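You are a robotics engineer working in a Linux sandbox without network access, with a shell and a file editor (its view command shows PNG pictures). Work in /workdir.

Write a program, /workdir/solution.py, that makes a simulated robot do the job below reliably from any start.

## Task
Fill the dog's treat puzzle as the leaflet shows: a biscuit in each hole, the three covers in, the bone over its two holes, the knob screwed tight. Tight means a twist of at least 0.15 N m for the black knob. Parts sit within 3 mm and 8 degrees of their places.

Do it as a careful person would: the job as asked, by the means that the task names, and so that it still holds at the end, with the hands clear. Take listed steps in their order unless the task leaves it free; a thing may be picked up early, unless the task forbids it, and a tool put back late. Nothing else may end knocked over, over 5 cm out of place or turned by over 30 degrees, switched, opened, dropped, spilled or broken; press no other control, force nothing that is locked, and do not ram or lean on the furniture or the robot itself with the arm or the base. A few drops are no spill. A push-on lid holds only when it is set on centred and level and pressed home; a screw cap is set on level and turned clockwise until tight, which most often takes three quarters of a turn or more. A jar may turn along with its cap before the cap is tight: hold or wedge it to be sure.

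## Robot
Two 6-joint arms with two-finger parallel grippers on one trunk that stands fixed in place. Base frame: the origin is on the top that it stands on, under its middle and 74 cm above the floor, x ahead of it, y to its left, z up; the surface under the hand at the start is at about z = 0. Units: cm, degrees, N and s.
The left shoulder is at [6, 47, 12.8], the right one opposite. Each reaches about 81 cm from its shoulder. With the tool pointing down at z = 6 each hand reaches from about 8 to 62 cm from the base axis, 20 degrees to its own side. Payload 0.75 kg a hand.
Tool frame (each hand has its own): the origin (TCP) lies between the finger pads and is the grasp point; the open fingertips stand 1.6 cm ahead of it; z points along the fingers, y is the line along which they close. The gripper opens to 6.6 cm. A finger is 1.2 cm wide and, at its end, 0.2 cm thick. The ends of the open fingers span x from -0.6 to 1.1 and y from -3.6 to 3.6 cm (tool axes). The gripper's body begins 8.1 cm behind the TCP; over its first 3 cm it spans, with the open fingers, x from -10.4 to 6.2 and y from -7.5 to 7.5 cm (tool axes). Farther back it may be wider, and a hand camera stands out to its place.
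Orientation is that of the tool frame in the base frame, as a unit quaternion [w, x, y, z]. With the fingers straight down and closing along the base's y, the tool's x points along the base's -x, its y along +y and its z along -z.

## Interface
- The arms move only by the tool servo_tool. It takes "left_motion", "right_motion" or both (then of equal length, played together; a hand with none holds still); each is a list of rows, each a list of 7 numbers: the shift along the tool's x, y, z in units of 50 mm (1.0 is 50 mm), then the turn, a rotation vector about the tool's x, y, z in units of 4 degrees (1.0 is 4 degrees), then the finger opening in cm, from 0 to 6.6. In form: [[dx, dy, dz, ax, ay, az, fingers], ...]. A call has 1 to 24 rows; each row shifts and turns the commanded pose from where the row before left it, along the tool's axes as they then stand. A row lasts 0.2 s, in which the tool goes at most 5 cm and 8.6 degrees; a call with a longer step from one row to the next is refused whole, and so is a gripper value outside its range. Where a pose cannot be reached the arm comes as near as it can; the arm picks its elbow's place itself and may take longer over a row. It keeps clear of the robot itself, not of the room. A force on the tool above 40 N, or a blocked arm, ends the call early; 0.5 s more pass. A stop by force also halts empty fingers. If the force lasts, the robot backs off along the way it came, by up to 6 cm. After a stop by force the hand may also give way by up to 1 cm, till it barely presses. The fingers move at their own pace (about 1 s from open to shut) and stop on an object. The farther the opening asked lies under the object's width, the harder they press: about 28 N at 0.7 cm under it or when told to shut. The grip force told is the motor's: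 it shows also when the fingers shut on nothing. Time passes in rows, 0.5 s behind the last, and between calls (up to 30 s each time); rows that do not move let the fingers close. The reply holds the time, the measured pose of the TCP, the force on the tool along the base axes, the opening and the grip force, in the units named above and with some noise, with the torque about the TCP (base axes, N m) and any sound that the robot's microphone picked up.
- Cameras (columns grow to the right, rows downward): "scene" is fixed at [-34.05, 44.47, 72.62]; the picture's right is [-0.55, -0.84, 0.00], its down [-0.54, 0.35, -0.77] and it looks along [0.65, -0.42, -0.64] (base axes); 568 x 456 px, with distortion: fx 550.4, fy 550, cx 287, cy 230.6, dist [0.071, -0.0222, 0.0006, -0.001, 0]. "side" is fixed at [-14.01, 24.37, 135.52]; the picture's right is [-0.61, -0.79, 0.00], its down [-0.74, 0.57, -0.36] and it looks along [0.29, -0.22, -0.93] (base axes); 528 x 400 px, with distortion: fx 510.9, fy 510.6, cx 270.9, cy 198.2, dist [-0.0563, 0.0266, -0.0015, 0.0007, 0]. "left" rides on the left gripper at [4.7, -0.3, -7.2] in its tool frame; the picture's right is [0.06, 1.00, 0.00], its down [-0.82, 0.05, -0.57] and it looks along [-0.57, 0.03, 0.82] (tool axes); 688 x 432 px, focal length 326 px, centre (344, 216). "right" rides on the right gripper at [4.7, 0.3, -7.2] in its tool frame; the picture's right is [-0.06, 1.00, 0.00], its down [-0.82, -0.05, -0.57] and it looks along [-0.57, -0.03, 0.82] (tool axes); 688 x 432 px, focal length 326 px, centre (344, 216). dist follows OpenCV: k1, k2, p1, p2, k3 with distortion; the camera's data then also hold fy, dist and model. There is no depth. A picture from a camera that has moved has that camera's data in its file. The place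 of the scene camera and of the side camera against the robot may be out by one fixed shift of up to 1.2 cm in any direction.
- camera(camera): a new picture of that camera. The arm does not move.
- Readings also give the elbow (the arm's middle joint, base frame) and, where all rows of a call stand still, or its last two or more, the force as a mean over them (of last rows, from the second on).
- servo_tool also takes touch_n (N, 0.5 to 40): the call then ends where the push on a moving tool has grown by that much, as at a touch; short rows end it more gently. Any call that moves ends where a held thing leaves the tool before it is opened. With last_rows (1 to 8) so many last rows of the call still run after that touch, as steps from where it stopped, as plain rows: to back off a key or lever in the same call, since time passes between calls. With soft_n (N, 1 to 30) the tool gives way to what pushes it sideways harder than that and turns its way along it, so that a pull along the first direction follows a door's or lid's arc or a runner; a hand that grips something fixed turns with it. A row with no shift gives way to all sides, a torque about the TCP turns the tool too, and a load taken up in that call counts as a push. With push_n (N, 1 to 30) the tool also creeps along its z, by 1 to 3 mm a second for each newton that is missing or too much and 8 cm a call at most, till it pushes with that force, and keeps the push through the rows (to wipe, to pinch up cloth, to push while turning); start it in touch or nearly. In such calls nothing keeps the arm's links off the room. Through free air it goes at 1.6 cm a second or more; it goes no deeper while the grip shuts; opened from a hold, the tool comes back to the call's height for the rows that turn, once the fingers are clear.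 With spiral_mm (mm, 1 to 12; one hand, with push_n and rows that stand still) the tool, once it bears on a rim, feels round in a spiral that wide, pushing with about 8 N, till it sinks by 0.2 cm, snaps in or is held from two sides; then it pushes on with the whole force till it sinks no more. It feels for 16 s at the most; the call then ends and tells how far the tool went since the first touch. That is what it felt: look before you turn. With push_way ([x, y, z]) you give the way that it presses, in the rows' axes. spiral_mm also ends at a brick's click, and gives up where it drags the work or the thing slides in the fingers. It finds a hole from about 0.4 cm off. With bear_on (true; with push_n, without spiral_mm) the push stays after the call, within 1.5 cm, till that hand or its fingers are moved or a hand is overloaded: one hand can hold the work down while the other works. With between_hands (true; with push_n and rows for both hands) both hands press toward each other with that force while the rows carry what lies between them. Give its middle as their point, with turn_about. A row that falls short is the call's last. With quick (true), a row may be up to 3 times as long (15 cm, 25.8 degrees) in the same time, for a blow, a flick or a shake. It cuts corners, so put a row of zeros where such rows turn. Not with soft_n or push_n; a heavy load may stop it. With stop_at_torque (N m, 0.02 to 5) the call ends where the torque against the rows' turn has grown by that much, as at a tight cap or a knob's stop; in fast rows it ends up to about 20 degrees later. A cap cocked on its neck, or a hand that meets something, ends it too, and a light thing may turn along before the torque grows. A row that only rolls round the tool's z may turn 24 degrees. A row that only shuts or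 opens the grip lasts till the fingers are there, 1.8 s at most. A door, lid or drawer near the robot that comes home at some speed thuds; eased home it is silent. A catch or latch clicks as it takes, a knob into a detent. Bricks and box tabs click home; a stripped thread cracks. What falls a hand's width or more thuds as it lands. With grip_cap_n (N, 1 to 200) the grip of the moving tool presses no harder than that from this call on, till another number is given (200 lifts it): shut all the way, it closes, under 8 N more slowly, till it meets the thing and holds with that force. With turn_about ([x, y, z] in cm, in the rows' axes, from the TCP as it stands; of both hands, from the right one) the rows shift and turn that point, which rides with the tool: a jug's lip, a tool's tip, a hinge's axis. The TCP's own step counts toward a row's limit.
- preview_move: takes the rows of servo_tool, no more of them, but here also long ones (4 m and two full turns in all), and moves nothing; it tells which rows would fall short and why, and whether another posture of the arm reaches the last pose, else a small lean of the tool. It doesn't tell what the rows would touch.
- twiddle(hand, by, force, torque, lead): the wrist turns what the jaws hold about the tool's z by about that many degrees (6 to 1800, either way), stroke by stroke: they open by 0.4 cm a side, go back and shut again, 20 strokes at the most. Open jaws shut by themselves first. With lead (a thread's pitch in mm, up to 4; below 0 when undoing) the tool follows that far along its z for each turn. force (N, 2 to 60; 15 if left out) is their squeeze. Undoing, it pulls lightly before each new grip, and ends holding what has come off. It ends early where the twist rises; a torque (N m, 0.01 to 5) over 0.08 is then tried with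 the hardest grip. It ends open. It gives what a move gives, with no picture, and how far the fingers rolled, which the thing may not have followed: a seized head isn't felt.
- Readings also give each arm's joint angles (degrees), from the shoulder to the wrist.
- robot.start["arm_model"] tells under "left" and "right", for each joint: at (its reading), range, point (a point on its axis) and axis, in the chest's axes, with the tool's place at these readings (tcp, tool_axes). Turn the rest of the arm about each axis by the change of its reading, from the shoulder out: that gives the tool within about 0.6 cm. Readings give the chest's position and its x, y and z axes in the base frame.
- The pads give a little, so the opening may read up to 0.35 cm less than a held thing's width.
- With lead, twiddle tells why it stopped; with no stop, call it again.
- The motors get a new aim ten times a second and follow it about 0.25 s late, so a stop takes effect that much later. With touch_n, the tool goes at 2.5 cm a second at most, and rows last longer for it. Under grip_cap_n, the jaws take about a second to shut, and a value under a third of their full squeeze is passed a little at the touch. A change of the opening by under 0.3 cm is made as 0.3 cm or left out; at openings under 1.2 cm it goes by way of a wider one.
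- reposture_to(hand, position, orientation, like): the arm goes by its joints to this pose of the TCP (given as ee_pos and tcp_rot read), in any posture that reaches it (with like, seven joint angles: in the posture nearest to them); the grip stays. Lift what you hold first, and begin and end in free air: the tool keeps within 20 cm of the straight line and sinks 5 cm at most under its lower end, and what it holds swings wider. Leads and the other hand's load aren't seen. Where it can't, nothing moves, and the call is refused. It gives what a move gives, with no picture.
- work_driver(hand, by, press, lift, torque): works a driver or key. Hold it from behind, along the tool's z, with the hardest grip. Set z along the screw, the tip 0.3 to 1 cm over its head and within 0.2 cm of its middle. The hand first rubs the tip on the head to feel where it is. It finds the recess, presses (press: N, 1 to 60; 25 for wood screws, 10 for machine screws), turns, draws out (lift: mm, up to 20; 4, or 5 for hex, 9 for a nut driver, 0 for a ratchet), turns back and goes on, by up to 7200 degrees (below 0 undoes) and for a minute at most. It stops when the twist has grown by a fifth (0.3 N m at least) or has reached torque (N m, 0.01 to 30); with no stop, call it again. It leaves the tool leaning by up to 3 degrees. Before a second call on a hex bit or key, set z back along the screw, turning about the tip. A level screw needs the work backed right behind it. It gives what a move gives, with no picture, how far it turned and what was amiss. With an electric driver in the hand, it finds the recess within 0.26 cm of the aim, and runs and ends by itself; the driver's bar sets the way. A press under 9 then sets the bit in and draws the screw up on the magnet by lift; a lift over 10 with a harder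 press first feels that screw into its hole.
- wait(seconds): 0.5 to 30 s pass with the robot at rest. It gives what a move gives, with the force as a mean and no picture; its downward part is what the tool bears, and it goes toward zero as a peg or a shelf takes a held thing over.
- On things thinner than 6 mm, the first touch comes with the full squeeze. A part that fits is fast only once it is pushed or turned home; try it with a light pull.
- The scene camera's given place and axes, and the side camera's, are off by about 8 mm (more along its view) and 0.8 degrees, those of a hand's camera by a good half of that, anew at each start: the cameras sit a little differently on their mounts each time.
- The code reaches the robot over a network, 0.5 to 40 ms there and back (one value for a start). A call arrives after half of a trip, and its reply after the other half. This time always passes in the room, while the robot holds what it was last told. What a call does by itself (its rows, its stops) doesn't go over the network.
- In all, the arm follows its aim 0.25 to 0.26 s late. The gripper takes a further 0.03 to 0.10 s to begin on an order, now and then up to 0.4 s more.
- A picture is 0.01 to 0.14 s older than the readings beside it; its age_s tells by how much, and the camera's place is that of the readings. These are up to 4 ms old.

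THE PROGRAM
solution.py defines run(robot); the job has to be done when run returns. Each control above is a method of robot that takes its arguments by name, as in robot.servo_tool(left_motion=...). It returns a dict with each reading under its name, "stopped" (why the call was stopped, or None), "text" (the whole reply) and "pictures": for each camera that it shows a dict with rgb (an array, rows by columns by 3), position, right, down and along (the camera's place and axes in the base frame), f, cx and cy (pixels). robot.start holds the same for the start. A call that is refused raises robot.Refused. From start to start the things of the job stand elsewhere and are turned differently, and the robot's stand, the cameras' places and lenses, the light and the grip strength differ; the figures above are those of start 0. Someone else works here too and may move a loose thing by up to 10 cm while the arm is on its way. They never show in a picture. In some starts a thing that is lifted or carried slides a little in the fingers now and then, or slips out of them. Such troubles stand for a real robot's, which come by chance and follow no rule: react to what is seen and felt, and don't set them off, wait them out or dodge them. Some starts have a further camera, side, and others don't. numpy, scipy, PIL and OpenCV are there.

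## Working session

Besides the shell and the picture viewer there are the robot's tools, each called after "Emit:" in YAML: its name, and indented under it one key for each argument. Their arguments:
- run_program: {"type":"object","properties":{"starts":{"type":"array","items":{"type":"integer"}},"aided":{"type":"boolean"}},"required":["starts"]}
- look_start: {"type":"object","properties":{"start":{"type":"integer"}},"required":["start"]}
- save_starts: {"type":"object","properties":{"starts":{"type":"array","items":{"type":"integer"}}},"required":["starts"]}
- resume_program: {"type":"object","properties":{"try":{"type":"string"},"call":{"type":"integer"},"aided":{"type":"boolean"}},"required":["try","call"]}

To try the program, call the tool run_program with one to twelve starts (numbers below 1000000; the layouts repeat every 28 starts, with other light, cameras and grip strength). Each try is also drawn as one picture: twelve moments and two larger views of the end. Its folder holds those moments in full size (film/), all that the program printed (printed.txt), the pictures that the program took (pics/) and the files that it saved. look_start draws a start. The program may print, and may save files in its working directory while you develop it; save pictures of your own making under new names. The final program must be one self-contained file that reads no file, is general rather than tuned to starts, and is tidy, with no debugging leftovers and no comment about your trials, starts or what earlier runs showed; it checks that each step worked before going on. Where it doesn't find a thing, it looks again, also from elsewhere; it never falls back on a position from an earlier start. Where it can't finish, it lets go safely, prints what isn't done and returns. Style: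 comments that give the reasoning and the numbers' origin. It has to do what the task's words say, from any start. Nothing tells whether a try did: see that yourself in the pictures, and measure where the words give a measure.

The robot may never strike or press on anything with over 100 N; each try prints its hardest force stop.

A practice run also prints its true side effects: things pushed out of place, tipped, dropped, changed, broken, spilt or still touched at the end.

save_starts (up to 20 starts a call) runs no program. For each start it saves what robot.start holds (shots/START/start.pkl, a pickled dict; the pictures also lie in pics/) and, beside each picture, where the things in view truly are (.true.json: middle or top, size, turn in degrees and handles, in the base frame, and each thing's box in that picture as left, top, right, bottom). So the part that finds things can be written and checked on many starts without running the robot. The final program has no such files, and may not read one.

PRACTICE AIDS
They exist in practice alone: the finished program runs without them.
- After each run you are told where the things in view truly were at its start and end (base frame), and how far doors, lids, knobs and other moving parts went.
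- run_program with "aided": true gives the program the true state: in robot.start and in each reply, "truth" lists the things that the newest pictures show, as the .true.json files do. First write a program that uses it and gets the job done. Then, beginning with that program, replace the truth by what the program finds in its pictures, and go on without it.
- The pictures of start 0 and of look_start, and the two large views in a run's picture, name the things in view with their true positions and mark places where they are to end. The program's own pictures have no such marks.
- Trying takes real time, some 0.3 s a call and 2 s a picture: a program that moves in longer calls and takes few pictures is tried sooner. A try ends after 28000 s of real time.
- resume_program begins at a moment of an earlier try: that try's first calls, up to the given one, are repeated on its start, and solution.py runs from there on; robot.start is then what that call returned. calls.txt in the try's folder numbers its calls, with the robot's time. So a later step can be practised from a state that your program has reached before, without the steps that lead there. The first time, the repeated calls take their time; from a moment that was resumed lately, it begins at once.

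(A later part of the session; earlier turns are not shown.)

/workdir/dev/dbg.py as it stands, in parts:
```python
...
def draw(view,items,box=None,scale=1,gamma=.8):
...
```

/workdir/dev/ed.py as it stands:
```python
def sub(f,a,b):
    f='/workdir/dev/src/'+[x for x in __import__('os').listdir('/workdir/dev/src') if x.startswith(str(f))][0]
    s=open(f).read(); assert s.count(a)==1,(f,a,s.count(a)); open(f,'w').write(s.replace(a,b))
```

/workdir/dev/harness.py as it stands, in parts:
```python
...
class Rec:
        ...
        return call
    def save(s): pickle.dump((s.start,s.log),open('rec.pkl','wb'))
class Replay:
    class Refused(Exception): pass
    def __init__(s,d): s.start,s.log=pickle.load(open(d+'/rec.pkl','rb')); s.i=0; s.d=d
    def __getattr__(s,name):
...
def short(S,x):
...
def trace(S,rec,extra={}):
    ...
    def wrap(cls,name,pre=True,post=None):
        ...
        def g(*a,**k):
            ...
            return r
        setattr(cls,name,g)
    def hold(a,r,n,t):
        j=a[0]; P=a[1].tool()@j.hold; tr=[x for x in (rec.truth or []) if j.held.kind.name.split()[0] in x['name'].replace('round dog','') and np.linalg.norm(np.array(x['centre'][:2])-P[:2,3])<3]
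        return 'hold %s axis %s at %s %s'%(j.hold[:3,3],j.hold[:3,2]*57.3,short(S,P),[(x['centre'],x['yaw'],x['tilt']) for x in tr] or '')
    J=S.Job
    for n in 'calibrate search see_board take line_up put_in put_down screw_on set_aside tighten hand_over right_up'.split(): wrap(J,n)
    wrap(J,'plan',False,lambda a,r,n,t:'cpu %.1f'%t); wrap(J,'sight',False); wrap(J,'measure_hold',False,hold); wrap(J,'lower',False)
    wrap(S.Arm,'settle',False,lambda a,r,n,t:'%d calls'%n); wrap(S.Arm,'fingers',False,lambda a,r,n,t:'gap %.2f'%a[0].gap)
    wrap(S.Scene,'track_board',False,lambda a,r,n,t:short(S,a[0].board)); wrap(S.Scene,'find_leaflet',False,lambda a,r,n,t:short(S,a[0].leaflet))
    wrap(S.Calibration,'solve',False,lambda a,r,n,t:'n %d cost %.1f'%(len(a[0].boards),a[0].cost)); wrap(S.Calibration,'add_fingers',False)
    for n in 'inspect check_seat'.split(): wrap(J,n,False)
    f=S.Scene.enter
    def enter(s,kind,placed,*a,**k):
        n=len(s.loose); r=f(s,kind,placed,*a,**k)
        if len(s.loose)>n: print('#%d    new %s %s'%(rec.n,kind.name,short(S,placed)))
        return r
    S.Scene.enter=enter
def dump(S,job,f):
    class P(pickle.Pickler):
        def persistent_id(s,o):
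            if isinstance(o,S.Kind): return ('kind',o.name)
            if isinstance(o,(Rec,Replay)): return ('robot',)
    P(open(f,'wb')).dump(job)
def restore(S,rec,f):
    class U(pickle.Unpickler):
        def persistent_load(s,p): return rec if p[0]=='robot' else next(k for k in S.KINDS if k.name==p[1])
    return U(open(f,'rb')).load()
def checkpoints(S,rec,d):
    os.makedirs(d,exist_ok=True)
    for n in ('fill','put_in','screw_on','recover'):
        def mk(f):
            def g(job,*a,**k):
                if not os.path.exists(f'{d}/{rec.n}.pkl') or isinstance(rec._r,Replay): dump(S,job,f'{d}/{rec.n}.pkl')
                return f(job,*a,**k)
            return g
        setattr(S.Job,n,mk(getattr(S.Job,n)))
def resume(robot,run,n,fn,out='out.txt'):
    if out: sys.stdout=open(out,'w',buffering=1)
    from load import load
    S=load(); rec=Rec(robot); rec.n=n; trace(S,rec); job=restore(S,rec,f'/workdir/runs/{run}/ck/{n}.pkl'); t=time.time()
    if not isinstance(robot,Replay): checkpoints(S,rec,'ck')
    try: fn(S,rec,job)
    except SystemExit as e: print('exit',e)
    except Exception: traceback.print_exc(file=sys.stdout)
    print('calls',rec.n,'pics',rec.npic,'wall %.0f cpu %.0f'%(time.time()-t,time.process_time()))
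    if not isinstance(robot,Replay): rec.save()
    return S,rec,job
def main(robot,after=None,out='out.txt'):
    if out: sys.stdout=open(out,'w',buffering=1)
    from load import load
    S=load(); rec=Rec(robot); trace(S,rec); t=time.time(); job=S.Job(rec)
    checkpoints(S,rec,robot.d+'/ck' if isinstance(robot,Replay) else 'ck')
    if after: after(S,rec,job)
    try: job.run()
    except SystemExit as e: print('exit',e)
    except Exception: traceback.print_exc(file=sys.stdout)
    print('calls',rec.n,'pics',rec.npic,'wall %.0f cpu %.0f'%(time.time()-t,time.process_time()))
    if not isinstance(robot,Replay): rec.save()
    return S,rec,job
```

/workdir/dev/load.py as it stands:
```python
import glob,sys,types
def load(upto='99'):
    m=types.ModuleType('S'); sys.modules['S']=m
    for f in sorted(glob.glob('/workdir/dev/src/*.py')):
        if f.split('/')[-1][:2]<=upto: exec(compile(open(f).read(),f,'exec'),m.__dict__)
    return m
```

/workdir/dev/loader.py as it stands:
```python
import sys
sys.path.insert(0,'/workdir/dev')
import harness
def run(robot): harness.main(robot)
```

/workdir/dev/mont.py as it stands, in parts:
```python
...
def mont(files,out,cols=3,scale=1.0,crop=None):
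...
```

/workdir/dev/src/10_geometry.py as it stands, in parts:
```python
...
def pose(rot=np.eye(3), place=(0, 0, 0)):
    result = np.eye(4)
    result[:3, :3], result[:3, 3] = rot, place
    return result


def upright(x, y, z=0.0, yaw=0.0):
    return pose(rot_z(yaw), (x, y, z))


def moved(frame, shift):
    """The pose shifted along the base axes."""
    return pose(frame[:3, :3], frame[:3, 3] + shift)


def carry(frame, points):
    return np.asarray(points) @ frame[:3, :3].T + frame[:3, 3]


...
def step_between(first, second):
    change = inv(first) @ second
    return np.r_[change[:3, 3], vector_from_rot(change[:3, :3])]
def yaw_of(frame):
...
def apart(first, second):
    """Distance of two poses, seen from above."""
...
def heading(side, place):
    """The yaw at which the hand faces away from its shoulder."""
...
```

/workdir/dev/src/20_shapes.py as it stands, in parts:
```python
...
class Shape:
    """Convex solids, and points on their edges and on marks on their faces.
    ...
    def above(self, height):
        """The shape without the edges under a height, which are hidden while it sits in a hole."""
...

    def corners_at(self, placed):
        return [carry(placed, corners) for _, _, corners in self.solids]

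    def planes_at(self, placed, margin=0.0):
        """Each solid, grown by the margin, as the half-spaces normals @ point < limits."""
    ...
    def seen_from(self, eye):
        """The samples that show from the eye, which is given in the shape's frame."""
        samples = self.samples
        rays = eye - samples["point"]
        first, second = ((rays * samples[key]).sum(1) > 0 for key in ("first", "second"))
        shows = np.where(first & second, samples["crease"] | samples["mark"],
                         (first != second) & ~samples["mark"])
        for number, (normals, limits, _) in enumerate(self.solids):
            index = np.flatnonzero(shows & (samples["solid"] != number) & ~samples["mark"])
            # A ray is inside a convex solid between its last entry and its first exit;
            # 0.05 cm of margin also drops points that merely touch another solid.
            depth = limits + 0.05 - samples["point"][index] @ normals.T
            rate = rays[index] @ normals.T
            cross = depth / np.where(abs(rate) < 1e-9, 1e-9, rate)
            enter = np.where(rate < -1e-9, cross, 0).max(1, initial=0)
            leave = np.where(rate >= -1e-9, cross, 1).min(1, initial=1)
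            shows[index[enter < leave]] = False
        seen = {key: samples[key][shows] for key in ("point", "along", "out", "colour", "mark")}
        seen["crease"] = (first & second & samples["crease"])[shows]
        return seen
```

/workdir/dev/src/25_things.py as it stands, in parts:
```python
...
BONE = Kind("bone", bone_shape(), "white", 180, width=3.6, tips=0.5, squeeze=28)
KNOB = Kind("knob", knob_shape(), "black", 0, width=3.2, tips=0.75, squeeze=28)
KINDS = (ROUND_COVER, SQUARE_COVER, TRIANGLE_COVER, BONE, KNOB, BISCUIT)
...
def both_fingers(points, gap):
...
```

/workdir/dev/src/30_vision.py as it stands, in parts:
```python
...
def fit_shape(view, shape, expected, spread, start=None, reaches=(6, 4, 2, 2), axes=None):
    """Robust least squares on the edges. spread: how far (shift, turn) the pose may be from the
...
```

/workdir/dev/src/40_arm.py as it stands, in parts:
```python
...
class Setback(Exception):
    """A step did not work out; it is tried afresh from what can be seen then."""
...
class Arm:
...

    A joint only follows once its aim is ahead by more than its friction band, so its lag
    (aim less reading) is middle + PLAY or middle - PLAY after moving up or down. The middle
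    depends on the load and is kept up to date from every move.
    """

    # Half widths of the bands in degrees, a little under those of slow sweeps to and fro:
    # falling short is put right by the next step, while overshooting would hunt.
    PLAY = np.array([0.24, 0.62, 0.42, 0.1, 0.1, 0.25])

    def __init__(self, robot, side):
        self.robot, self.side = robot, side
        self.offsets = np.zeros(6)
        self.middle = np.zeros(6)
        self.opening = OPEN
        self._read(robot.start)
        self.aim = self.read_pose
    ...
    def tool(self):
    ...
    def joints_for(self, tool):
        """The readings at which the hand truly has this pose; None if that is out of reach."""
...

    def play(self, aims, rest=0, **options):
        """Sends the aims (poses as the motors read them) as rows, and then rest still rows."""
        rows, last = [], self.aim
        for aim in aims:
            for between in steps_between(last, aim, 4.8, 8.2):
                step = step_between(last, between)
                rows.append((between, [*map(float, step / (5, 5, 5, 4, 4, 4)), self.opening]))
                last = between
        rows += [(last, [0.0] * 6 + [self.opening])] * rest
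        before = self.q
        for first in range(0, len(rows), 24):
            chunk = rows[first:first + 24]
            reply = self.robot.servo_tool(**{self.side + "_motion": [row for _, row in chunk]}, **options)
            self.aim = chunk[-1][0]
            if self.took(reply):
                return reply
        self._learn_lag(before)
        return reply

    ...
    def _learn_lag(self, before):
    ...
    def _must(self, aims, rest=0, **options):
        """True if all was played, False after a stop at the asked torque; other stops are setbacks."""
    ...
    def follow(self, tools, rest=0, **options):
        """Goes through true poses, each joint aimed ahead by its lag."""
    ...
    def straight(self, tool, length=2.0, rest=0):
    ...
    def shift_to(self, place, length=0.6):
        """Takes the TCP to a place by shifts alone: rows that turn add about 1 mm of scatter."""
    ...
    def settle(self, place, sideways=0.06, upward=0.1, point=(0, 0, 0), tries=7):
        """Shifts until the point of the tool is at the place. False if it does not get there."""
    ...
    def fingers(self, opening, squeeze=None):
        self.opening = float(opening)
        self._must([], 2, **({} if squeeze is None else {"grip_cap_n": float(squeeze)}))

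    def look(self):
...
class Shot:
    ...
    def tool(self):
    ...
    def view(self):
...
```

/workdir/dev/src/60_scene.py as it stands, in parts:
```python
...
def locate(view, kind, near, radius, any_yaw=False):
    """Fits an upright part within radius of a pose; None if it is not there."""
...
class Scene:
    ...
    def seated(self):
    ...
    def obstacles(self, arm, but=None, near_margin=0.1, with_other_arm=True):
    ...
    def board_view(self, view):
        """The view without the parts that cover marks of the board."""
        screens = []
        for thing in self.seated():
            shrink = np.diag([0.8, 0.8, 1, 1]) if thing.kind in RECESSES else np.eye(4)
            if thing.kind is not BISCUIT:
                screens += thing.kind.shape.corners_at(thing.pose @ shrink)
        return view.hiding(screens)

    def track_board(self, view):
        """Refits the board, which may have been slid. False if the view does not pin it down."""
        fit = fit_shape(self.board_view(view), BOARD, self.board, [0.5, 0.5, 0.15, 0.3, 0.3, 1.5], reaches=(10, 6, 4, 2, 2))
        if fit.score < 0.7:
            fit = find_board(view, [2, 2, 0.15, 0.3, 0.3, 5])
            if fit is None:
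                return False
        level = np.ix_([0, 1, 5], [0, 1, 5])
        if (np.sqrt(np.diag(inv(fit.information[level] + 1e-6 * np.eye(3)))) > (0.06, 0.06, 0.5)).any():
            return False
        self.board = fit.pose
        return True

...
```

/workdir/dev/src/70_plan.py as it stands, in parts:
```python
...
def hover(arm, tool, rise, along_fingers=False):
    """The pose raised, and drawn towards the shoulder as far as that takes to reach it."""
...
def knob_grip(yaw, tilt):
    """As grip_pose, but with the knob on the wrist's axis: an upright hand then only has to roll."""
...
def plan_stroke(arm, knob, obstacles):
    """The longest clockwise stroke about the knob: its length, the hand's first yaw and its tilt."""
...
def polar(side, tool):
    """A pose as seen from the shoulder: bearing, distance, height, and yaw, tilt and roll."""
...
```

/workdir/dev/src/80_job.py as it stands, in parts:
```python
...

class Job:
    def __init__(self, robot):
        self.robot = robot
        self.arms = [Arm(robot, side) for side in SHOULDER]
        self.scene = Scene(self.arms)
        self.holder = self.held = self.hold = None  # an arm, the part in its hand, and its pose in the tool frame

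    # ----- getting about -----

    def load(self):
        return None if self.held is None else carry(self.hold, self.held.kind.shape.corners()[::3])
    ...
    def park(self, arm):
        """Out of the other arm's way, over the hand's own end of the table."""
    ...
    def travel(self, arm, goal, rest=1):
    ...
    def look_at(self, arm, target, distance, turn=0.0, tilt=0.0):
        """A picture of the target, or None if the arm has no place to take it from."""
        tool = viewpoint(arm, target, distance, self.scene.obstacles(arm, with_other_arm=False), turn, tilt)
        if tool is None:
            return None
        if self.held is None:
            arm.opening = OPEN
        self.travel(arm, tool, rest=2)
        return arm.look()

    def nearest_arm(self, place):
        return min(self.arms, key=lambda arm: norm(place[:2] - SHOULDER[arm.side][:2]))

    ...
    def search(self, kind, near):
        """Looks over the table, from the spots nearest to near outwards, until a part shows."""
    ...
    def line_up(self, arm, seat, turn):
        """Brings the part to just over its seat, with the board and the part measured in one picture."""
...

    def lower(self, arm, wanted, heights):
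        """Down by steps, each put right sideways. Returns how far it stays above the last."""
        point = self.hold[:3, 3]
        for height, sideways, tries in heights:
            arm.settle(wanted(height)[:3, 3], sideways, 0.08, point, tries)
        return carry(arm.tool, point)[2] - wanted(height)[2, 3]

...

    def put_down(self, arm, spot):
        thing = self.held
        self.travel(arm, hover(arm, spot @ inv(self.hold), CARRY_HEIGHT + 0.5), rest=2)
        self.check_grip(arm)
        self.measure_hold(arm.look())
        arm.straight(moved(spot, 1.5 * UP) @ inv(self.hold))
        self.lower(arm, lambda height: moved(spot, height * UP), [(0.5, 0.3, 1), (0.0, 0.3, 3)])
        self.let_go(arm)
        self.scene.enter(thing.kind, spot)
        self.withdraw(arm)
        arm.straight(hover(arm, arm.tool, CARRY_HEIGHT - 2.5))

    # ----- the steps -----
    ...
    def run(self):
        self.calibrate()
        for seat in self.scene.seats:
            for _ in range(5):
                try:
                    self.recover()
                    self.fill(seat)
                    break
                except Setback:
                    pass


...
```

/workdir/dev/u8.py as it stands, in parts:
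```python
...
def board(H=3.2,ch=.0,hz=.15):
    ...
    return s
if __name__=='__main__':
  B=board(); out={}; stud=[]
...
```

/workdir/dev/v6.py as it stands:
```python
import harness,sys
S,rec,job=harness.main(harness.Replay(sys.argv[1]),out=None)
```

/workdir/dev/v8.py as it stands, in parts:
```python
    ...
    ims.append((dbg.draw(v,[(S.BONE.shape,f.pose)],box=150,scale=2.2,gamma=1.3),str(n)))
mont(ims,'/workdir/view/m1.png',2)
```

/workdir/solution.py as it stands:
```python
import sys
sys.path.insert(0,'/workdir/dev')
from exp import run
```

```bash
cd /workdir/dev; python - <<'E'
from ed import sub
import re
sub(20,'''    def corners_at(self, placed):''','''    def joined(self, other, placed):
        """This shape and another, which stands at a pose in this one's frame, as one."""
        whole, added = Shape(), dict(other.samples)
        whole.colours = self.colours + other.colours
        whole.solids = self.solids + [(*planes, corners)
                                      for planes, corners in zip(other.planes_at(placed), other.corners_at(placed))]
        added.update({key: added[key] @ placed[:3, :3].T for key in ("along", "out", "first", "second")},
                     point=carry(placed, added["point"]), colour=added["colour"] + len(self.colours),
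                     solid=added["solid"] + len(self.solids))
        whole.samples = {key: np.concatenate([value, added[key]]) for key, value in self.samples.items()}
        return whole

    def corners_at(self, placed):''')
sub(20,'''(samples["solid"] != number) & ~samples["mark"])''','''(samples["solid"] != number))''')
sub(60,'''            if thing.kind is not BISCUIT:
                screens +=''','''            if thing.kind not in (BISCUIT, BONE):
                screens +=''')
sub(60,'''        fit = fit_shape(self.board_view(view), BOARD, self.board, [0.5, 0.5, 0.15, 0.3, 0.3, 1.5], reaches=(10, 6, 4, 2, 2))
''','''        shape = BOARD
        for seat in self.seats:
            if seat.kind is BONE and seat.filled:
                shape = shape.joined(BONE.shape, seat.local)
        expected = upright(*self.board[:2, 3], BOARD_TOP, yaw_of(self.board))
        fit = fit_shape(self.board_view(view), shape, expected, [0.5, 0.5, 0.12, 0.3, 0.3, 1.5], reaches=(10, 6, 4, 2, 2))
''')
sub(40,'''    def play(self, aims, rest=0, **options):''','''    def play(self, aims, rest=0, free=True, **options):''')
sub(40,'''and then rest still rows."""''','''and then rest still rows.
        free: the hand touches nothing, so that the joints' lag is worth learning from."""''')
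sub(40,'''            reply = self.robot.servo_tool(**{self.side + "_motion": [row for _, row in chunk]}, **options)
''','''            try:
                reply = self.robot.servo_tool(**{self.side + "_motion": [row for _, row in chunk]}, **options)
            except self.robot.Refused as refusal:
                raise Setback(f"the {self.side} arm refused to move: {refusal}") from None
''')
sub(40,"        self._learn_lag(before)\n","        if free:\n            self._learn_lag(before)\n")
sub(40,"self._must([], 2, **(","self._must([], 2, free=False, **(")
sub(40,"[0.24, 0.62, 0.42, 0.1, 0.1, 0.25]","[0.24, 0.7, 0.45, 0.1, 0.1, 0.25]")
sub(25,'tips=0.75, squeeze=28)','tips=0.75, squeeze=200)')
s=open('src/80_job.py').read()
a=s.index('    def lower(self'); b=s.index('    def put_down(')
s=s[:a]+'''    def lower(self, arm, wanted, stages):
        """Down by stages (height, allowed miss sideways, tries). False if the part meets something."""
        point = self.hold[:3, 3]
        for height, sideways, tries in stages:
            arm.settle(wanted(height)[:3, 3], sideways, 0.1, point, tries)
            if carry(arm.tool, point)[2] - wanted(height)[2, 3] > 0.3:
                return False
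        return True

    def way_in(self, seat):
        """The stages by which the held part goes into its seat: exact at each rim, free after it."""
        if seat.kind is BISCUIT:  # as deep as the fingertips can follow; it drops the last centimetre
            tips = carry(inv(self.hold), np.vstack(both_fingers(FINGER_HULL, BISCUIT.width)))[:, 2].min()
            return [(seat.rim + 0.2, 0.1, 6), (seat.rim - tips + 0.15, 0.2, 3)]
        over = (seat.rim + 0.2, 0.06, 8)
        if seat.kind is BONE:  # the stud widens into a sleeve 1.5 cm over the board
            return [over, (seat.rim - 0.5, 0.2, 2), (1.7, 0.06, 4), (0.9, 0.3, 3), (0.05, 0.3, 3)]
        return [over, ((THREAD_START if seat.kind is KNOB else seat.local[2, 3]) + 0.05, 0.25, 3)]

    def let_go(self, arm, room=0.5):
        width = self.held.kind.width
        self.holder = self.held = self.hold = None
        arm.fingers(width + 2 * room)

    def withdraw(self, arm):
        """Straight up off a part, and on to where it shows above the open fingers."""
        arm.shift_to(arm.tool[:3, 3] + 2.5 * UP)
        arm.opening = OPEN
        arm.straight(hover(arm, arm.tool, 2.5, along_fingers=True), rest=2)

    def put_in(self, arm, seat, turn):
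        for _ in range(3):
            wanted = self.line_up(arm, seat, turn)
            if self.lower(arm, wanted, self.way_in(seat)):
                break
            arm.settle(wanted(max(seat.rim, 0) + 1.0)[:3, 3], 0.5, 0.4, self.hold[:3, 3], tries=3)
        else:
            raise Setback(f"the {seat.name} does not go in")
        if seat.kind is KNOB:  # a quarter turn starts the thread
            self.stroke(arm, arm.tool @ self.hold, 100, stop_at_torque=TIGHT)
        self.let_go(arm, 0.25 if seat.kind is BISCUIT else 0.5)
        self.withdraw(arm)
        seat.filled = True
        seat.filled = self.check_seat(arm.look().view(), seat)
        if not seat.filled:
            raise Setback(f"the {seat.name} does not sit right")

    def check_seat(self, view, seat):
        """True if the part sits in its seat. Its seat's pose then takes on the measured turn."""
        kind, scene = seat.kind, self.scene
        scene.track_board(view)
        sunk = seat.local[2, 3] < 0
        shape = kind.shape.above(1.2 if kind is BISCUIT else 0.7) if sunk else kind.shape
        expected = scene.board @ (upright(*STUD, THREAD_START) if kind is KNOB else seat.local)
        fit = fit_shape(view, shape, expected, [0.3, 0.3, 0.5, 6, 6, 5 if kind.period else 0.1])
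        miss = step_between(expected, fit.pose)
        self.last = Fit(inv(expected) @ fit.pose, fit.score, fit.count)
        if fit.score < 0.5 or norm(miss[:2]) > 0.5 or miss[2] > 0.35 or norm(miss[3:5]) > (12 if kind is BISCUIT else 5):
            return False
        if kind is BONE:
            seat.local = seat.local @ upright(0, 0, 0, miss[5])
        return True

    # ----- the knob -----

    def stroke(self, arm, knob, angle, step=7.5, **options):
        """Turns the hand clockwise about the knob's axis, following the thread. False at a torque stop."""
        about = upright(*knob[:3, 3])
        hand = inv(about) @ arm.tool
        turns = np.linspace(0, angle, int(np.ceil(abs(angle) / step)) + 1)[1:]
        tools = [about @ upright(0, 0, -PITCH * turn / 360, -turn) @ hand for turn in turns]
        tools = list(itertools.takewhile(lambda tool: arm.joints_for(tool) is not None, tools))
        return not tools or arm.follow(tools, free=False, **options)

    def grip_knob(self, arm, knob):
        """Winds the open hand back and grips. Returns the knob as seen, and the stroke's length."""
        length, yaw, tilt = plan_stroke(arm, knob, self.scene.obstacles(arm))
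        if length < 30:
            raise Setback("there is no room to turn the knob")
        now = polar(arm.side, arm.tool)[3] + heading(arm.side, knob[:3, 3])
        arm.shift_to(arm.tool[:3, 3] + 0.3 * UP)
        arm.follow([moved(knob_grip(turned, tilt), knob[:3, 3] + 0.4 * UP)
                    for turned in np.linspace(now, yaw, int(abs(yaw - now) / 7.5) + 2)], rest=1)
        fit = locate(arm.look().view(), KNOB, knob, 0.4)
        if fit is None:
            raise Setback("the knob is not where it was")
        knob = upright(*fit.pose[:3, 3])
        arm.settle(carry(knob @ knob_grip(yaw, tilt), PAD), 0.1, 0.15, PAD, tries=6)
        arm.fingers(0, KNOB.squeeze)
        if arm.gap < KNOB.width - 0.55:
            raise Setback("the knob is not in the fingers")
        return knob, length

    def twist(self, arm, knob, angle):
        """Turns on slowly in short steps and returns the mean torque that the wrist reads."""
        torques = []
        for _ in range(6):
            self.stroke(arm, knob, angle / 6, step=2.5)
            torques.append(arm.torque[2])
        return np.mean(torques[1:])

    def tighten(self):
        scene = self.scene
        knob = scene.board @ upright(*STUD, THREAD_START)
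        strokes = {arm: plan_stroke(arm, knob, scene.obstacles(arm, with_other_arm=False)) for arm in self.arms}
        arm = max(self.arms, key=lambda arm: strokes[arm][0] - 4 * strokes[arm][2] - apart(arm.tool, knob))
        _, yaw, tilt = strokes[arm]
        arm.opening = KNOB.width + 2 * SIDE_ROOM
        self.travel(arm, hover(arm, moved(knob_grip(yaw, tilt), knob[:3, 3]), 3.5, along_fingers=True), rest=2)
        fit = locate(arm.look().view(), KNOB, knob, 1.0)
        if fit is None:
            raise Setback("the knob is not where it was")
        knob = upright(*fit.pose[:3, 3])
        arm.straight(moved(knob_grip(yaw, tilt), knob[:3, 3] + 0.5 * UP), length=1.0)
        for _ in range(40):
            knob, length = self.grip_knob(arm, knob)
            if self.stroke(arm, knob, length, stop_at_torque=TIGHT):
                knob = moved(knob, -PITCH * length / 360 * UP)
                arm.fingers(KNOB.width + 2 * SIDE_ROOM)
                continue
            break
        arm.fingers(KNOB.width + 2 * SIDE_ROOM)
        knob, length = self.grip_knob(arm, knob)
        print('twist', self.twist(arm, knob, 45), knob[2, 3] - BOARD_TOP)
        arm.fingers(KNOB.width + 2 * SIDE_ROOM)
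        print('idle', self.twist(arm, knob, 30))
        self.withdraw(arm)

'''+s[b:]
s=s.replace('''        self.withdraw(arm)
        arm.straight(hover(arm, arm.tool, CARRY_HEIGHT - 2.5))
''','''        self.withdraw(arm)
''').replace('''[(0.5, 0.3, 1), (0.0, 0.3, 3)]''','[(0.5, 0.3, 2), (0.0, 0.3, 3)]')
s=s.replace('''                arm.look()
                raise SystemExit("lost")''','''                arm.look()
                for distance, turn in ((22, 0), (14, 60)):
                    self.look_at(arm, self.lost_at * (1, 1, 0.2), distance, turn)
                raise SystemExit("lost")''')
s=s.replace('''                except Setback:
                    pass
''','''                except Setback as setback:
                    if "sit right" in str(setback):
                        raise
        self.tighten()
        for arm in self.arms:
            self.park(arm)
''')
s=s.replace('''

class Job:''','''
TIGHT = 0.15  # N m


class Job:''')
open('src/80_job.py','w').write(s)
s=open('harness.py').read()
s=s.replace("('fill','put_in','screw_on','recover')","('fill','put_in','tighten','recover')").replace("for n in 'inspect check_seat'.split(): wrap(J,n,False)","wrap(J,'check_seat',False,lambda a,r,n,t:short(S,a[0].last)); wrap(J,'grip_knob',False)")
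s=s.replace("lambda a,r,n,t:'%d calls'%n)","lambda a,r,n,t:'%d calls miss %s'%(n,a[1]-S.carry(a[0].tool,a[4] if len(a)>4 else np.zeros(3))))")
open('harness.py','w').write(s)
E
cat > summ.py <<'E'
import sys,glob,re
for d in sorted(glob.glob('/workdir/runs/%s_start*'%sys.argv[1]),key=lambda d:int(d.split('start')[1])):
    print('==',d.split('/')[-1])
    L=open(d+'/out.txt').read().split('\n')
    for i,l in enumerate(L):
        if re.search(r'SETBACK|^   ! |Error|^exit|^calls|^twist|^idle|^Not|^Done|lower.*False|check_seat.*False|set_aside|put_down|right_up|see_board',l) and 'torque grew' not in l: print(re.sub(r' +',' ',l.split(" ['")[0])[:170])
E
cp loader.py ../solution.py; OMP_NUM_THREADS=1 python v6.py /workdir/runs/012_start1 | tail -5
```

```text
#160 t217 search round cover [19.69  2.52  3.53]
#160   plan round cover -> (round cover[42.40 -15.81 -0.15|0.0 0.0] move(1.4 right tilt 8 turn 150) None) cpu 0.1
#160 t217 take R round cover[42.40 -15.81 -0.15|0.0 0.0] [0.09 0.05 3.57|30.0 172.0]
exit diverged at 163
calls 162 pics 43 wall 14 cpu 14
```

Emit:
run_program:
  starts: [0,2,3,4,5,6]
  aided: true

```text
start 0: the program ran to its end; ended at 510 s after 355 calls; force stops 0; side effects: none; picture: runs/017_start0/film.png
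truly, at the start (base frame, cm): treat puzzle board middle [32.6, 2.9, 3.2], turned -102.0 degrees; round dog biscuit middle [52.0, 29.5, 0.8], turned -111.0 degrees; round dog biscuit middle [13.4, 14.2, 0.8], turned -65.0 degrees; round dog biscuit middle [18.0, 32.0, 0.8], turned 168.0 degrees; round dog biscuit middle [44.4, 29.8, 0.8], turned 33.0 degrees; round dog biscuit middle [10.6, 27.5, 0.8], turned -10.0 degrees; round cover middle [43.7, -20.1, 1.7], turned 164.0 degrees; square cover middle [17.7, -19.0, 1.7], turned -106.0 degrees; triangle cover middle [27.4, -31.3, 1.7], turned 42.0 degrees; wooden bone middle [31.6, 25.9, 0.8], turned 176.0 degrees; black knob middle [12.5, 2.5, 1.1], turned 104.0 degrees; leaflet middle [61.4, -9.7, 13.3], turned -81.0 degrees
truly, at the end (base frame, cm): treat puzzle board middle [32.6, 2.9, 3.2], turned -102.0 degrees; round dog biscuit middle [38.4, 6.5, 1.8], turned -145.0 degrees; round dog biscuit middle [30.4, 12.7, 1.8], turned -41.0 degrees; round dog biscuit middle [25.9, -5.1, 1.8], turned 142.0 degrees; round dog biscuit middle [36.4, -2.9, 1.8], turned 5.0 degrees; round dog biscuit middle [28.5, 3.8, 1.8], turned 10.0 degrees; round cover middle [30.3, 12.7, 4.4], turned -169.0 degrees; square cover middle [28.4, 3.7, 4.4], turned -103.0 degrees; triangle cover middle [25.8, -4.8, 4.7], turned 18.0 degrees; wooden bone middle [31.6, 25.9, 0.8], turned 176.0 degrees; black knob middle [12.5, 2.5, 1.1], turned 104.0 degrees; leaflet middle [61.4, -9.7, 13.3], turned -81.0 degrees

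start 2: the program ran to its end; ended at 172 s after 125 calls; force stops 0; side effects: none; picture: runs/017_start2/film.png
truly, at the start (base frame, cm): treat puzzle board middle [30.1, -4.7, 3.2], turned -92.0 degrees; round dog biscuit middle [28.8, 23.9, 0.8], turned -12.0 degrees; round dog biscuit middle [48.7, 8.1, 0.8], turned 5.0 degrees; round dog biscuit middle [38.1, 30.3, 0.8], turned -153.0 degrees; round dog biscuit middle [40.9, 24.5, 0.8], turned 82.0 degrees; round dog biscuit middle [30.2, 30.9, 0.8], turned 111.0 degrees; round cover middle [44.6, -28.8, 1.7], turned 179.0 degrees; square cover middle [29.4, -39.4, 1.7], turned 56.0 degrees; triangle cover middle [6.2, -18.1, 1.7], turned -61.0 degrees; wooden bone middle [16.0, 24.9, 0.8], turned -47.0 degrees; black knob middle [22.6, -27.0, 1.1], turned -138.0 degrees; leaflet middle [64.0, -5.6, 13.3], turned -86.0 degrees
truly, at the end (base frame, cm): treat puzzle board middle [30.1, -4.7, 3.2], turned -92.0 degrees; round dog biscuit middle [26.1, 4.6, 1.8], turned -26.0 degrees; round dog biscuit middle [48.7, 8.1, 0.8], turned 5.0 degrees; round dog biscuit middle [25.1, -13.9, 1.8], turned 156.0 degrees; round dog biscuit middle [40.9, 24.5, 0.8], turned 82.0 degrees; round dog biscuit middle [26.0, -4.8, 1.8], turned 70.0 degrees; round cover middle [44.6, -28.8, 1.7], turned 179.0 degrees; square cover middle [29.4, -39.4, 1.7], turned 56.0 degrees; triangle cover middle [6.2, -18.1, 1.7], turned -61.0 degrees; wooden bone middle [16.0, 24.9, 0.8], turned -47.0 degrees; black knob middle [22.6, -27.0, 1.1], turned -138.0 degrees; leaflet middle [64.0, -5.6, 13.3], turned -86.0 degrees

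start 3: the program ran to its end; ended at 357 s after 259 calls; force stops 0; side effects: none; picture: runs/017_start3/film.png
truly, at the start (base frame, cm): treat puzzle board middle [34.6, -4.2, 3.2], turned -74.0 degrees; round dog biscuit middle [12.5, 33.5, 0.8], turned -122.0 degrees; round dog biscuit middle [36.0, 15.6, 0.8], turned 160.0 degrees; round dog biscuit middle [11.8, 15.4, 0.8], turned 9.0 degrees; round dog biscuit middle [25.4, 18.8, 0.8], turned -56.0 degrees; round dog biscuit middle [24.6, 32.7, 0.8], turned -16.0 degrees; round cover middle [28.9, -30.6, 1.7], turned -170.0 degrees; square cover middle [34.0, -44.8, 1.7], turned 164.0 degrees; triangle cover middle [15.3, -16.3, 1.7], turned 56.0 degrees; wooden bone middle [37.5, 22.8, 0.8], turned 179.0 degrees; black knob middle [42.1, -31.2, 1.1], turned -71.0 degrees; leaflet middle [63.6, -14.1, 13.3], turned -92.0 degrees
truly, at the end (base frame, cm): treat puzzle board middle [34.6, -4.2, 3.2], turned -74.0 degrees; round dog biscuit middle [28.1, 3.3, 1.8], turned -122.0 degrees; round dog biscuit middle [40.7, -7.5, 1.8], turned -98.0 degrees; round dog biscuit middle [30.5, -5.4, 1.8], turned 14.0 degrees; round dog biscuit middle [32.5, -14.6, 1.8], turned 43.0 degrees; round dog biscuit middle [38.1, 1.6, 1.8], turned -30.0 degrees; round cover middle [28.1, 3.4, 4.4], turned -135.0 degrees; square cover middle [34.0, -44.8, 1.7], turned 164.0 degrees; triangle cover middle [15.3, -16.3, 1.7], turned 56.0 degrees; wooden bone middle [37.5, 22.8, 0.8], turned 179.0 degrees; black knob middle [42.1, -31.2, 1.1], turned -71.0 degrees; leaflet middle [63.6, -14.1, 13.3], turned -92.0 degrees

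start 4: the program ran to its end; ended at 51 s after 27 calls; force stops 0; side effects: none; picture: runs/017_start4/film.png
truly, at the start (base frame, cm): treat puzzle board middle [30.8, -15.1, 3.2], turned -13.0 degrees; round dog biscuit middle [17.1, 39.0, 0.8], turned -95.0 degrees; round dog biscuit middle [19.7, 13.7, 0.8], turned -31.0 degrees; round dog biscuit middle [29.4, 27.7, 0.8], turned -104.0 degrees; round dog biscuit middle [39.2, 34.3, 0.8], turned 58.0 degrees; round dog biscuit middle [8.5, 18.3, 0.8], turned 133.0 degrees; round cover middle [15.9, -33.4, 1.7], turned -91.0 degrees; square cover middle [20.1, -44.9, 1.7], turned -120.0 degrees; triangle cover middle [24.9, -33.2, 1.7], turned 71.0 degrees; wooden bone middle [33.3, 13.6, 0.8], turned -42.0 degrees; black knob middle [35.2, -31.7, 1.1], turned -66.0 degrees; leaflet middle [60.7, -13.9, 13.3], turned -96.0 degrees
truly, at the end (base frame, cm): treat puzzle board middle [30.8, -15.1, 3.2], turned -13.0 degrees; round dog biscuit middle [17.1, 39.0, 0.8], turned -95.0 degrees; round dog biscuit middle [19.7, 13.7, 0.8], turned -31.0 degrees; round dog biscuit middle [29.4, 27.7, 0.8], turned -104.0 degrees; round dog biscuit middle [39.2, 34.3, 0.8], turned 58.0 degrees; round dog biscuit middle [8.5, 18.3, 0.8], turned 133.0 degrees; round cover middle [15.9, -33.4, 1.7], turned -91.0 degrees; square cover middle [20.1, -44.9, 1.7], turned -120.0 degrees; triangle cover middle [24.9, -33.2, 1.7], turned 71.0 degrees; wooden bone middle [33.3, 13.6, 0.8], turned -42.0 degrees; black knob middle [35.2, -31.7, 1.1], turned -66.0 degrees; leaflet middle [60.7, -13.9, 13.3], turned -96.0 degrees

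start 5: the program ran to its end; ended at 129 s after 84 calls; force stops 0; side effects: none; picture: runs/017_start5/film.png
truly, at the start (base frame, cm): treat puzzle board middle [28.8, 1.7, 3.2], turned -92.0 degrees; round dog biscuit middle [10.4, 18.6, 0.8], turned 162.0 degrees; round dog biscuit middle [45.8, 8.3, 0.8], turned -141.0 degrees; round dog biscuit middle [24.5, 31.7, 0.8], turned -36.0 degrees; round dog biscuit middle [27.9, 20.9, 0.8], turned -161.0 degrees; round dog biscuit middle [19.9, 35.1, 0.8], turned -170.0 degrees; round cover middle [10.3, -27.2, 1.7], turned -102.0 degrees; square cover middle [43.4, -7.5, 1.7], turned 105.0 degrees; triangle cover middle [39.0, -35.7, 1.7], turned -42.0 degrees; wooden bone middle [41.1, 30.4, 0.8], turned -41.0 degrees; black knob middle [39.7, -21.4, 1.1], turned 164.0 degrees; leaflet middle [62.8, -0.7, 13.3], turned -92.0 degrees
truly, at the end (base frame, cm): treat puzzle board middle [28.8, 1.7, 3.2], turned -92.0 degrees; round dog biscuit middle [10.4, 18.6, 0.8], turned 162.0 degrees; round dog biscuit middle [45.8, 8.3, 0.8], turned -141.0 degrees; round dog biscuit middle [24.8, 11.1, 1.8], turned -54.0 degrees; round dog biscuit middle [24.4, 2.1, 1.8], turned 178.0 degrees; round dog biscuit middle [19.9, 35.1, 0.8], turned -170.0 degrees; round cover middle [10.3, -27.2, 1.7], turned -102.0 degrees; square cover middle [43.4, -7.5, 1.7], turned 105.0 degrees; triangle cover middle [39.0, -35.7, 1.7], turned -42.0 degrees; wooden bone middle [41.1, 30.4, 0.8], turned -41.0 degrees; black knob middle [39.7, -21.4, 1.1], turned 164.0 degrees; leaflet middle [62.8, -0.7, 13.3], turned -92.0 degrees

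start 6: the program ran to its end; ended at 533 s after 462 calls; force stops 0; side effects: none; picture: runs/017_start6/film.png
truly, at the start (base frame, cm): treat puzzle board middle [30.6, 5.3, 3.2], turned -90.0 degrees; round dog biscuit middle [20.9, 23.0, 0.8], turned -57.0 degrees; round dog biscuit middle [29.0, 41.8, 0.8], turned 65.0 degrees; round dog biscuit middle [9.0, 10.9, 0.8], turned 151.0 degrees; round dog biscuit middle [45.4, 11.2, 0.8], turned -49.0 degrees; round dog biscuit middle [14.4, 11.9, 0.8], turned -121.0 degrees; round cover middle [16.2, -5.9, 1.7], turned -3.0 degrees; square cover middle [12.5, -29.7, 1.7], turned -144.0 degrees; triangle cover middle [3.9, -18.9, 1.7], turned -75.0 degrees; wooden bone middle [42.4, 37.1, 0.8], turned -111.0 degrees; black knob middle [42.5, -16.6, 1.1], turned -118.0 degrees; leaflet middle [62.1, -3.5, 13.3], turned -81.0 degrees
truly, at the end (base frame, cm): treat puzzle board middle [30.5, -0.8, 3.2], turned -91.0 degrees; round dog biscuit middle [17.6, 7.7, 0.8], turned -16.0 degrees; round dog biscuit middle [26.6, -0.6, 1.8], turned -19.0 degrees; round dog biscuit middle [9.0, 10.9, 0.8], turned 151.0 degrees; round dog biscuit middle [17.6, 11.7, 0.8], turned 33.0 degrees; round dog biscuit middle [14.4, 11.9, 0.8], turned -121.0 degrees; round cover middle [16.2, -5.9, 1.7], turned -3.0 degrees; square cover middle [12.5, -29.7, 1.7], turned -144.0 degrees; triangle cover middle [3.9, -18.9, 1.7], turned -75.0 degrees; wooden bone middle [42.4, 37.1, 0.8], turned -111.0 degrees; black knob middle [42.5, -16.6, 1.1], turned -118.0 degrees; leaflet middle [62.1, -3.5, 13.3], turned -81.0 degrees
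```

```bash
cd /workdir; python dev/summ.py 017
```

```text
== 017_start0
#108 lower L _ ((-0.60 0.10 6) (-1.33 0.20 3)) -> False 
#355 check_seat _ triangle cover -> False fit[-0.04 -0.04 0.32|0.8 6.4] s0.87 n97
#355 SETBACK in put_in: the triangle cover does not sit right
calls 355 pics 96 wall 483 cpu 22
== 017_start2
#46 SETBACK in sight: the biscuit is not where it was
#125 check_seat _ biscuit under the triangle cover -> False fit[0.05 -0.11 0.40|0.0 6.9] s0.55 n35
#125 SETBACK in put_in: the biscuit under the triangle cover does not sit right
calls 125 pics 35 wall 155 cpu 13
== 017_start3
#105 t151 put_down L [10.00 -1.00 0.00|30.0 0.0]
#120 SETBACK in sight: the biscuit is not where it was
#131 t196 put_down L [10.00 -1.00 0.00|40.0 0.0]
#259 check_seat _ round cover -> False fit[0.18 0.01 0.38|-0.0 1.4] s0.74 n83
#259 SETBACK in put_in: the round cover does not sit right
calls 259 pics 62 wall 301 cpu 19
== 017_start4
#27 SETBACK in calibrate: the right arm has no clear way
calls 27 pics 12 wall 48 cpu 5
== 017_start5
#84 check_seat _ biscuit under the square cover -> False fit[-0.03 -0.04 -0.44|0.0 2.5] s0.48 n31
#84 SETBACK in put_in: the biscuit under the square cover does not sit right
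calls 84 pics 28 wall 116 cpu 12
== 017_start6
#53 t143 see_board L
#70 lower L _ ((-0.60 0.10 6) (-1.20 0.20 3)) -> False 
#82 lower L _ ((-0.60 0.10 6) (-1.21 0.20 3)) -> False 
#96 lower L _ ((-0.60 0.10 6) (-1.19 0.20 3)) -> False 
#98 SETBACK in put_in: the biscuit under the round cover does not go in
#99 t181 set_aside L
#99 t181 put_down L [18.00 7.00 0.00|40.0 0.0]
#134 lower L _ ((-0.60 0.10 6) (-1.26 0.20 3)) -> False 
#146 lower L _ ((-0.60 0.10 6) (-1.28 0.20 3)) -> False 
#168 lower L _ ((-0.60 0.10 6) (-1.31 0.20 3)) -> False 
#170 SETBACK in put_in: the biscuit under the round cover does not go in
#171 t250 set_aside L
#171 t250 put_down L [18.00 11.00 0.00|80.0 0.0]
#204 lower L _ ((-0.60 0.10 6) (-1.20 0.20 3)) -> False 
#217 lower L _ ((-0.60 0.10 6) (-1.20 0.20 3)) -> False 
#231 lower L _ ((-0.60 0.10 6) (-1.24 0.20 3)) -> False 
#233 SETBACK in put_in: the biscuit under the round cover does not go in
#234 t314 set_aside L
#234 t314 put_down L [20.00 15.00 0.00|-50.0 0.0]
#266 lower L _ ((-0.60 0.10 6) (-1.16 0.20 3)) -> False 
#282 lower L _ ((-0.60 0.10 6) (-1.17 0.20 3)) -> False 
#296 lower L _ ((-0.60 0.10 6) (-1.18 0.20 3)) -> False 
#299 SETBACK in put_in: the biscuit under the round cover does not go in
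#300 t374 set_aside L
#300 t374 put_down L [26.00 17.00 0.00|-50.0 0.0]
#334 lower L _ ((-0.60 0.10 6) (-1.14 0.20 3)) -> False 
#346 lower L _ ((-0.60 0.10 6) (-1.15 0.20 3)) -> False 
#360 lower L _ ((-0.60 0.10 6) (-1.22 0.20 3)) -> False 
#362 SETBACK in put_in: the biscuit under the round cover does not go in
#363 t432 set_aside L
#363 t432 put_down L [26.00 17.00 0.00|-40.0 0.0]
#396 lower L _ ((-0.60 0.10 6) (-1.12 0.20 3)) -> False 
#409 lower L _ ((-0.60 0.10 6) (-1.13 0.20 3)) -> False 
#425 lower L _ ((-0.60 0.10 6) (-1.25 0.20 3)) -> False 
#428 SETBACK in put_in: the biscuit under the square cover does not go in
#429 t491 set_aside L
#429 t491 put_down L [12.00 -3.00 0.00|-60.0 0.0]
#462 check_seat _ biscuit under the square cover -> False fit[-0.02 0.07 0.42|0.0 0.8] s0.56 n36
#462 SETBACK in put_in: the biscuit under the square cover does not sit right
calls 462 pics 82 wall 650 cpu 69
```

```bash
cd /workdir/dev; for d in ../runs/017_*; do cp -r src $d/src; done
python - <<'E'
s=open('load.py').read()
s=s.replace("def load(upto='99'):","def load(upto='99',src='/workdir/dev/src'):").replace("glob.glob('/workdir/dev/src/*.py')","glob.glob(src+'/*.py')")
open('load.py','w').write(s)
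s=open('harness.py').read()
s=s.replace("def main(robot,after=None,out='out.txt'):","def main(robot,after=None,out='out.txt',new=False):").replace("    S=load(); rec=Rec(robot); trace","    if not isinstance(robot,Replay): os.system('cp -r /workdir/dev/src .')\n    S=load(src=robot.d+'/src') if isinstance(robot,Replay) and not new else load(); rec=Rec(robot); trace")
s=s.replace("    checkpoints(S,rec,robot.d+'/ck' if isinstance(robot,Replay) else 'ck')\n","    if not isinstance(robot,Replay): checkpoints(S,rec,'ck'); looks(S,rec,job)\n")
s=s.replace("    if not isinstance(robot,Replay): checkpoints(S,rec,'ck')\n    try","    if not isinstance(robot,Replay): checkpoints(S,rec,'ck'); looks(S,rec,job)\n    try")
s=s.replace("def resume(",'''def looks(S,rec,job):
    """job state as it was when the picture of call n had been used"""
    os.makedirs('st',exist_ok=True); f=S.Arm.play; g=S.Arm.look; done=[None]
    def flush():
        if done[0]: dump(S,job,'st/%d.pkl'%done[0]); done[0]=None
    def play(*a,**k): flush(); return f(*a,**k)
    def look(*a,**k): flush(); r=g(*a,**k); done[0]=rec.n; return r
    S.Arm.play=play; S.Arm.look=look; rec.flush=flush
def resume(''')
s=s.replace("    if not isinstance(robot,Replay): rec.save()","    if not isinstance(robot,Replay): rec.flush(); rec.save()")
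s=s.replace("def save(s): pickle.dump((s.start,s.log),","def save(s): pickle.dump((s.start,[None]*(s.n-len(s.log))+s.log),").replace("s.i=0; s.d=d","s.i=sum(x is None for x in s.log); s.d=d")
open('harness.py','w').write(s)
E
cat > mkst.py <<'E'
import harness,sys,os,io,contextlib
d=sys.argv[1]; os.chdir(d)
with contextlib.redirect_stdout(io.StringIO()): S,rec,job=harness.main(harness.Replay(d),harness.looks,out=None)
rec.flush()
E
cat > lib.py <<'E'
import harness,sys,glob,numpy as np,cv2,functools
from load import load
S=load(); import dbg; from mont import mont
short=lambda x:harness.short(S,x)
@functools.lru_cache(1)
def rep(run): return harness.Replay(glob.glob('/workdir/runs/%s_start%s'%tuple(run.split('.')))[0])
def at(run,n):
    """run like '017.6' -> job after picture n, shot"""
    rb=rep(run); job=harness.restore(S,rb,rb.d+'/st/%d.pkl'%n); rb.i=n-1
    a=job.arms[rb.log[n-1][1]['camera']=='right']; return job,a.look()
def truth(run,n,name): return [(t['centre'],t['yaw'],t['tilt']) for t in rep(run).log[n-1][2].get('truth',[]) if name in t['name']]
def pics(run): return sorted(int(f.split('/')[-1][:-4]) for f in glob.glob(rep(run).d+'/st/*.pkl'))
def over(run,n,plain=False):
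    job,sh=at(run,n); v=sh.view(); sc=job.scene; items=[]
    if sc.board is not None and not plain:
        items=[(S.BOARD,sc.board)]+[(t.kind.shape,t.pose) for t in sc.loose+sc.seated()]
        if job.held is not None: items.append((job.held.kind.shape,sh.tool()@job.hold))
    v.free[:]=1
    return dbg.draw(v,items),'%s #%d'%(run,n)
if __name__=='__main__':
    ims=[over(a.split(':')[0],int(n)) for a in sys.argv[1:] for n in a.split(':')[1].split(',')]
    mont(ims,'/workdir/view/m1.png',2,1 if len(ims)<5 else .85)
E
export OMP_NUM_THREADS=1; (for n in 6 2 5; do python mkst.py /workdir/runs/017_start$n; done) & for n in 0 3 4; do python mkst.py /workdir/runs/017_start$n; done; wait
sed -n '/^#4[0-9]/,/^#72/p' ../runs/017_start6/out.txt | grep -v ' new ' | sed 's/  */ /g' | cut -c1-170 | tail -22; tail -32 ../runs/017_start0/out.txt | head -17| sed 's/  */ /g' | cut -c1-170
```

```text
#462 SETBACK in put_in: the biscuit under the square cover does not sit right
Traceback (most recent call last):
 File "/workdir/dev/harness.py", line 111, in main
 try: job.run()
 ~~~~~~~^^
 File "/workdir/dev/src/80_job.py", line 456, in run
 self.fill(seat)
 ~~~~~~~~~^^^^^^
 File "/workdir/dev/harness.py", line 91, in g
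 return f(job,*a,**k)
 File "/workdir/dev/src/80_job.py", line 416, in fill
 self.put_in(move.arm, seat, move.turn)
 ~~~~~~~~~~~^^^^^^^^^^^^^^^^^^^^^^^^^^^
 File "/workdir/dev/harness.py", line 91, in g
 return f(job,*a,**k)
 File "/workdir/dev/harness.py", line 51, in g
 try: r=f(*a,**k)
 ~^^^^^^^^
 File "/workdir/dev/src/80_job.py", line 272, in put_in
 raise Setback(f"the {seat.name} does not sit right")
S.Setback: the biscuit under the square cover does not sit right
calls 462 pics 82 wall 650 cpu 69
#344 track_board _ -> True [32.36 3.04 3.48|-102.3 0.1]
#346 settle [25.71 -4.93 4.2 ] 0.10 0.20 [ 0.08 -0.06 3.46] -> True 1 calls miss [0.03 0.01 0.06]
#347 measure_hold _ -> None hold [ 0.08 -0.07 3.48] axis [ 0.08 1.03 -57.29] at [25.63 -4.92 4.13|17.7 0.6] [([25.7, -4.6, 5.9], 19.0, 1)]
#347 track_board _ -> True [32.35 3.05 3.46|-102.3 0.1]
#348 settle [25.7 -4.91 3.67] 0.06 0.10 [ 0.08 -0.07 3.48] 8 -> True 1 calls miss [-0.03 -0.05 0.03]
#351 settle [25.7 -4.91 2.72] 0.25 0.10 [ 0.08 -0.07 3.48] 3 -> True 3 calls miss [-0.11 -0.19 -0.03]
#351 lower R _ ((0.20 0.06 8) (-0.75 0.25 3)) -> True 
#352 fingers 3.10 -> None gap 3.06
#355 track_board _ -> True [32.37 3.03 3.49|-102.4 0.2]
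#355 check_seat _ triangle cover -> False fit[-0.04 -0.04 0.32|0.8 6.4] s0.87 n97
#355 SETBACK in put_in: the triangle cover does not sit right
Traceback (most recent call last):
 File "/workdir/dev/harness.py", line 111, in main
 try: job.run()
 ~~~~~~~^^
 File "/workdir/dev/src/80_job.py", line 456, in run
 self.fill(seat)
```

```bash
cd /workdir/dev; export OMP_NUM_THREADS=1; sed -n '28,52p' ../runs/017_start6/out.txt | grep -v ' new ' | sed 's/  */ /g' | cut -c1-170; python -c "
from lib import *
print(pics('017.6')[15:30]); print(truth('017.6',60,'board'),truth('017.0',355,'triangle'),truth('017.0',351,'triangle'),truth('017.0',352,'triangle'),truth('017.0',353,'triangle'))"
```

```text
#41 t115 search biscuit [30.8 4.99 3.5 ]
#41 plan biscuit under the round cover -> (biscuit[21.27 22.88 -0.08|-0.0 0.0] move(2.2 left tilt 0 turn 90) None) cpu 0.8
#41 t115 take L biscuit[21.27 22.88 -0.08|-0.0 0.0] [0.15 -0.26 2.44|0.0 180.0]
#44 sight L biscuit[21.27 22.88 -0.08|-0.0 0.0] 2.00 -> None 
#46 sight L biscuit[21.23 22.53 -0.19|-0.0 0.0] 0.80 -> None 
#47 settle [21.25 22.46 1.34] 0.15 0.30 [0.3 0. 1.39] -> True 1 calls miss [0.11 0.05 0.11]
#48 settle [21.25 22.46 0.84] 0.08 0.10 [0.3 0. 1.39] -> True 1 calls miss [-0.06 0.01 0.05]
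#49 fingers 0 12 -> None gap 2.27
#51 t141 put_in L biscuit under the round cover _
#51 t141 line_up L biscuit under the round cover _
#53 measure_hold _ -> None hold [ 0.25 -0.13 2.37] axis [ 0.53 -0.7 -57.29] at [26.52 14.15 8.03|-1.0 1.5] [([26.2, 14.6, 8.9], -58.0, 1)]
#53 track_board _ -> False [30.80 4.99 3.50|-90.7 0.0]
#53 t143 see_board L
#55 track_board _ -> True [30.67 -0.98 3.48|-90.9 0.1]
#57 measure_hold _ -> None hold [ 0.25 -0.14 2.38] axis [ 0.51 -0.41 -57.3 ] at [26.86 8.41 8.62|-0.9 0.3] [([26.6, 8.9, 9.4], -58.0, 1)]
#57 track_board _ -> True [30.78 -1.24 3.48|-90.8 0.0]
#60 settle [26.72 8.02 4.17] 0.10 0.20 [ 0.25 -0.14 2.38] -> True 2 calls miss [-0.01 0.04 -0.04]
#61 measure_hold _ -> None hold [ 0.27 -0.14 2.35] axis [ 0.3 -0.47 -57.3 ] at [26.83 8.05 4.26|-1.2 2.5] [([26.6, 8.5, 5.1], -58.0, 2)]
#61 track_board _ -> True [30.81 -1.29 3.49|-90.8 0.1]
#65 settle [26.73 7.97 4.17] 0.10 0.20 [ 0.27 -0.14 2.35] -> True 3 calls miss [-0.01 0.03 -0.03]
[37, 39, 41, 44, 46, 53, 55, 57, 61, 66, 75, 78, 88, 91, 102]
[([30.5, -0.8, 3.2], -91.0, 0)] [([25.8, -4.8, 4.7], 18.0, 7)] [([25.7, -4.6, 5.0], 19.0, 1)] [([25.8, -4.8, 4.7], 18.0, 7)] [([25.8, -4.8, 4.7], 18.0, 7)]
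```

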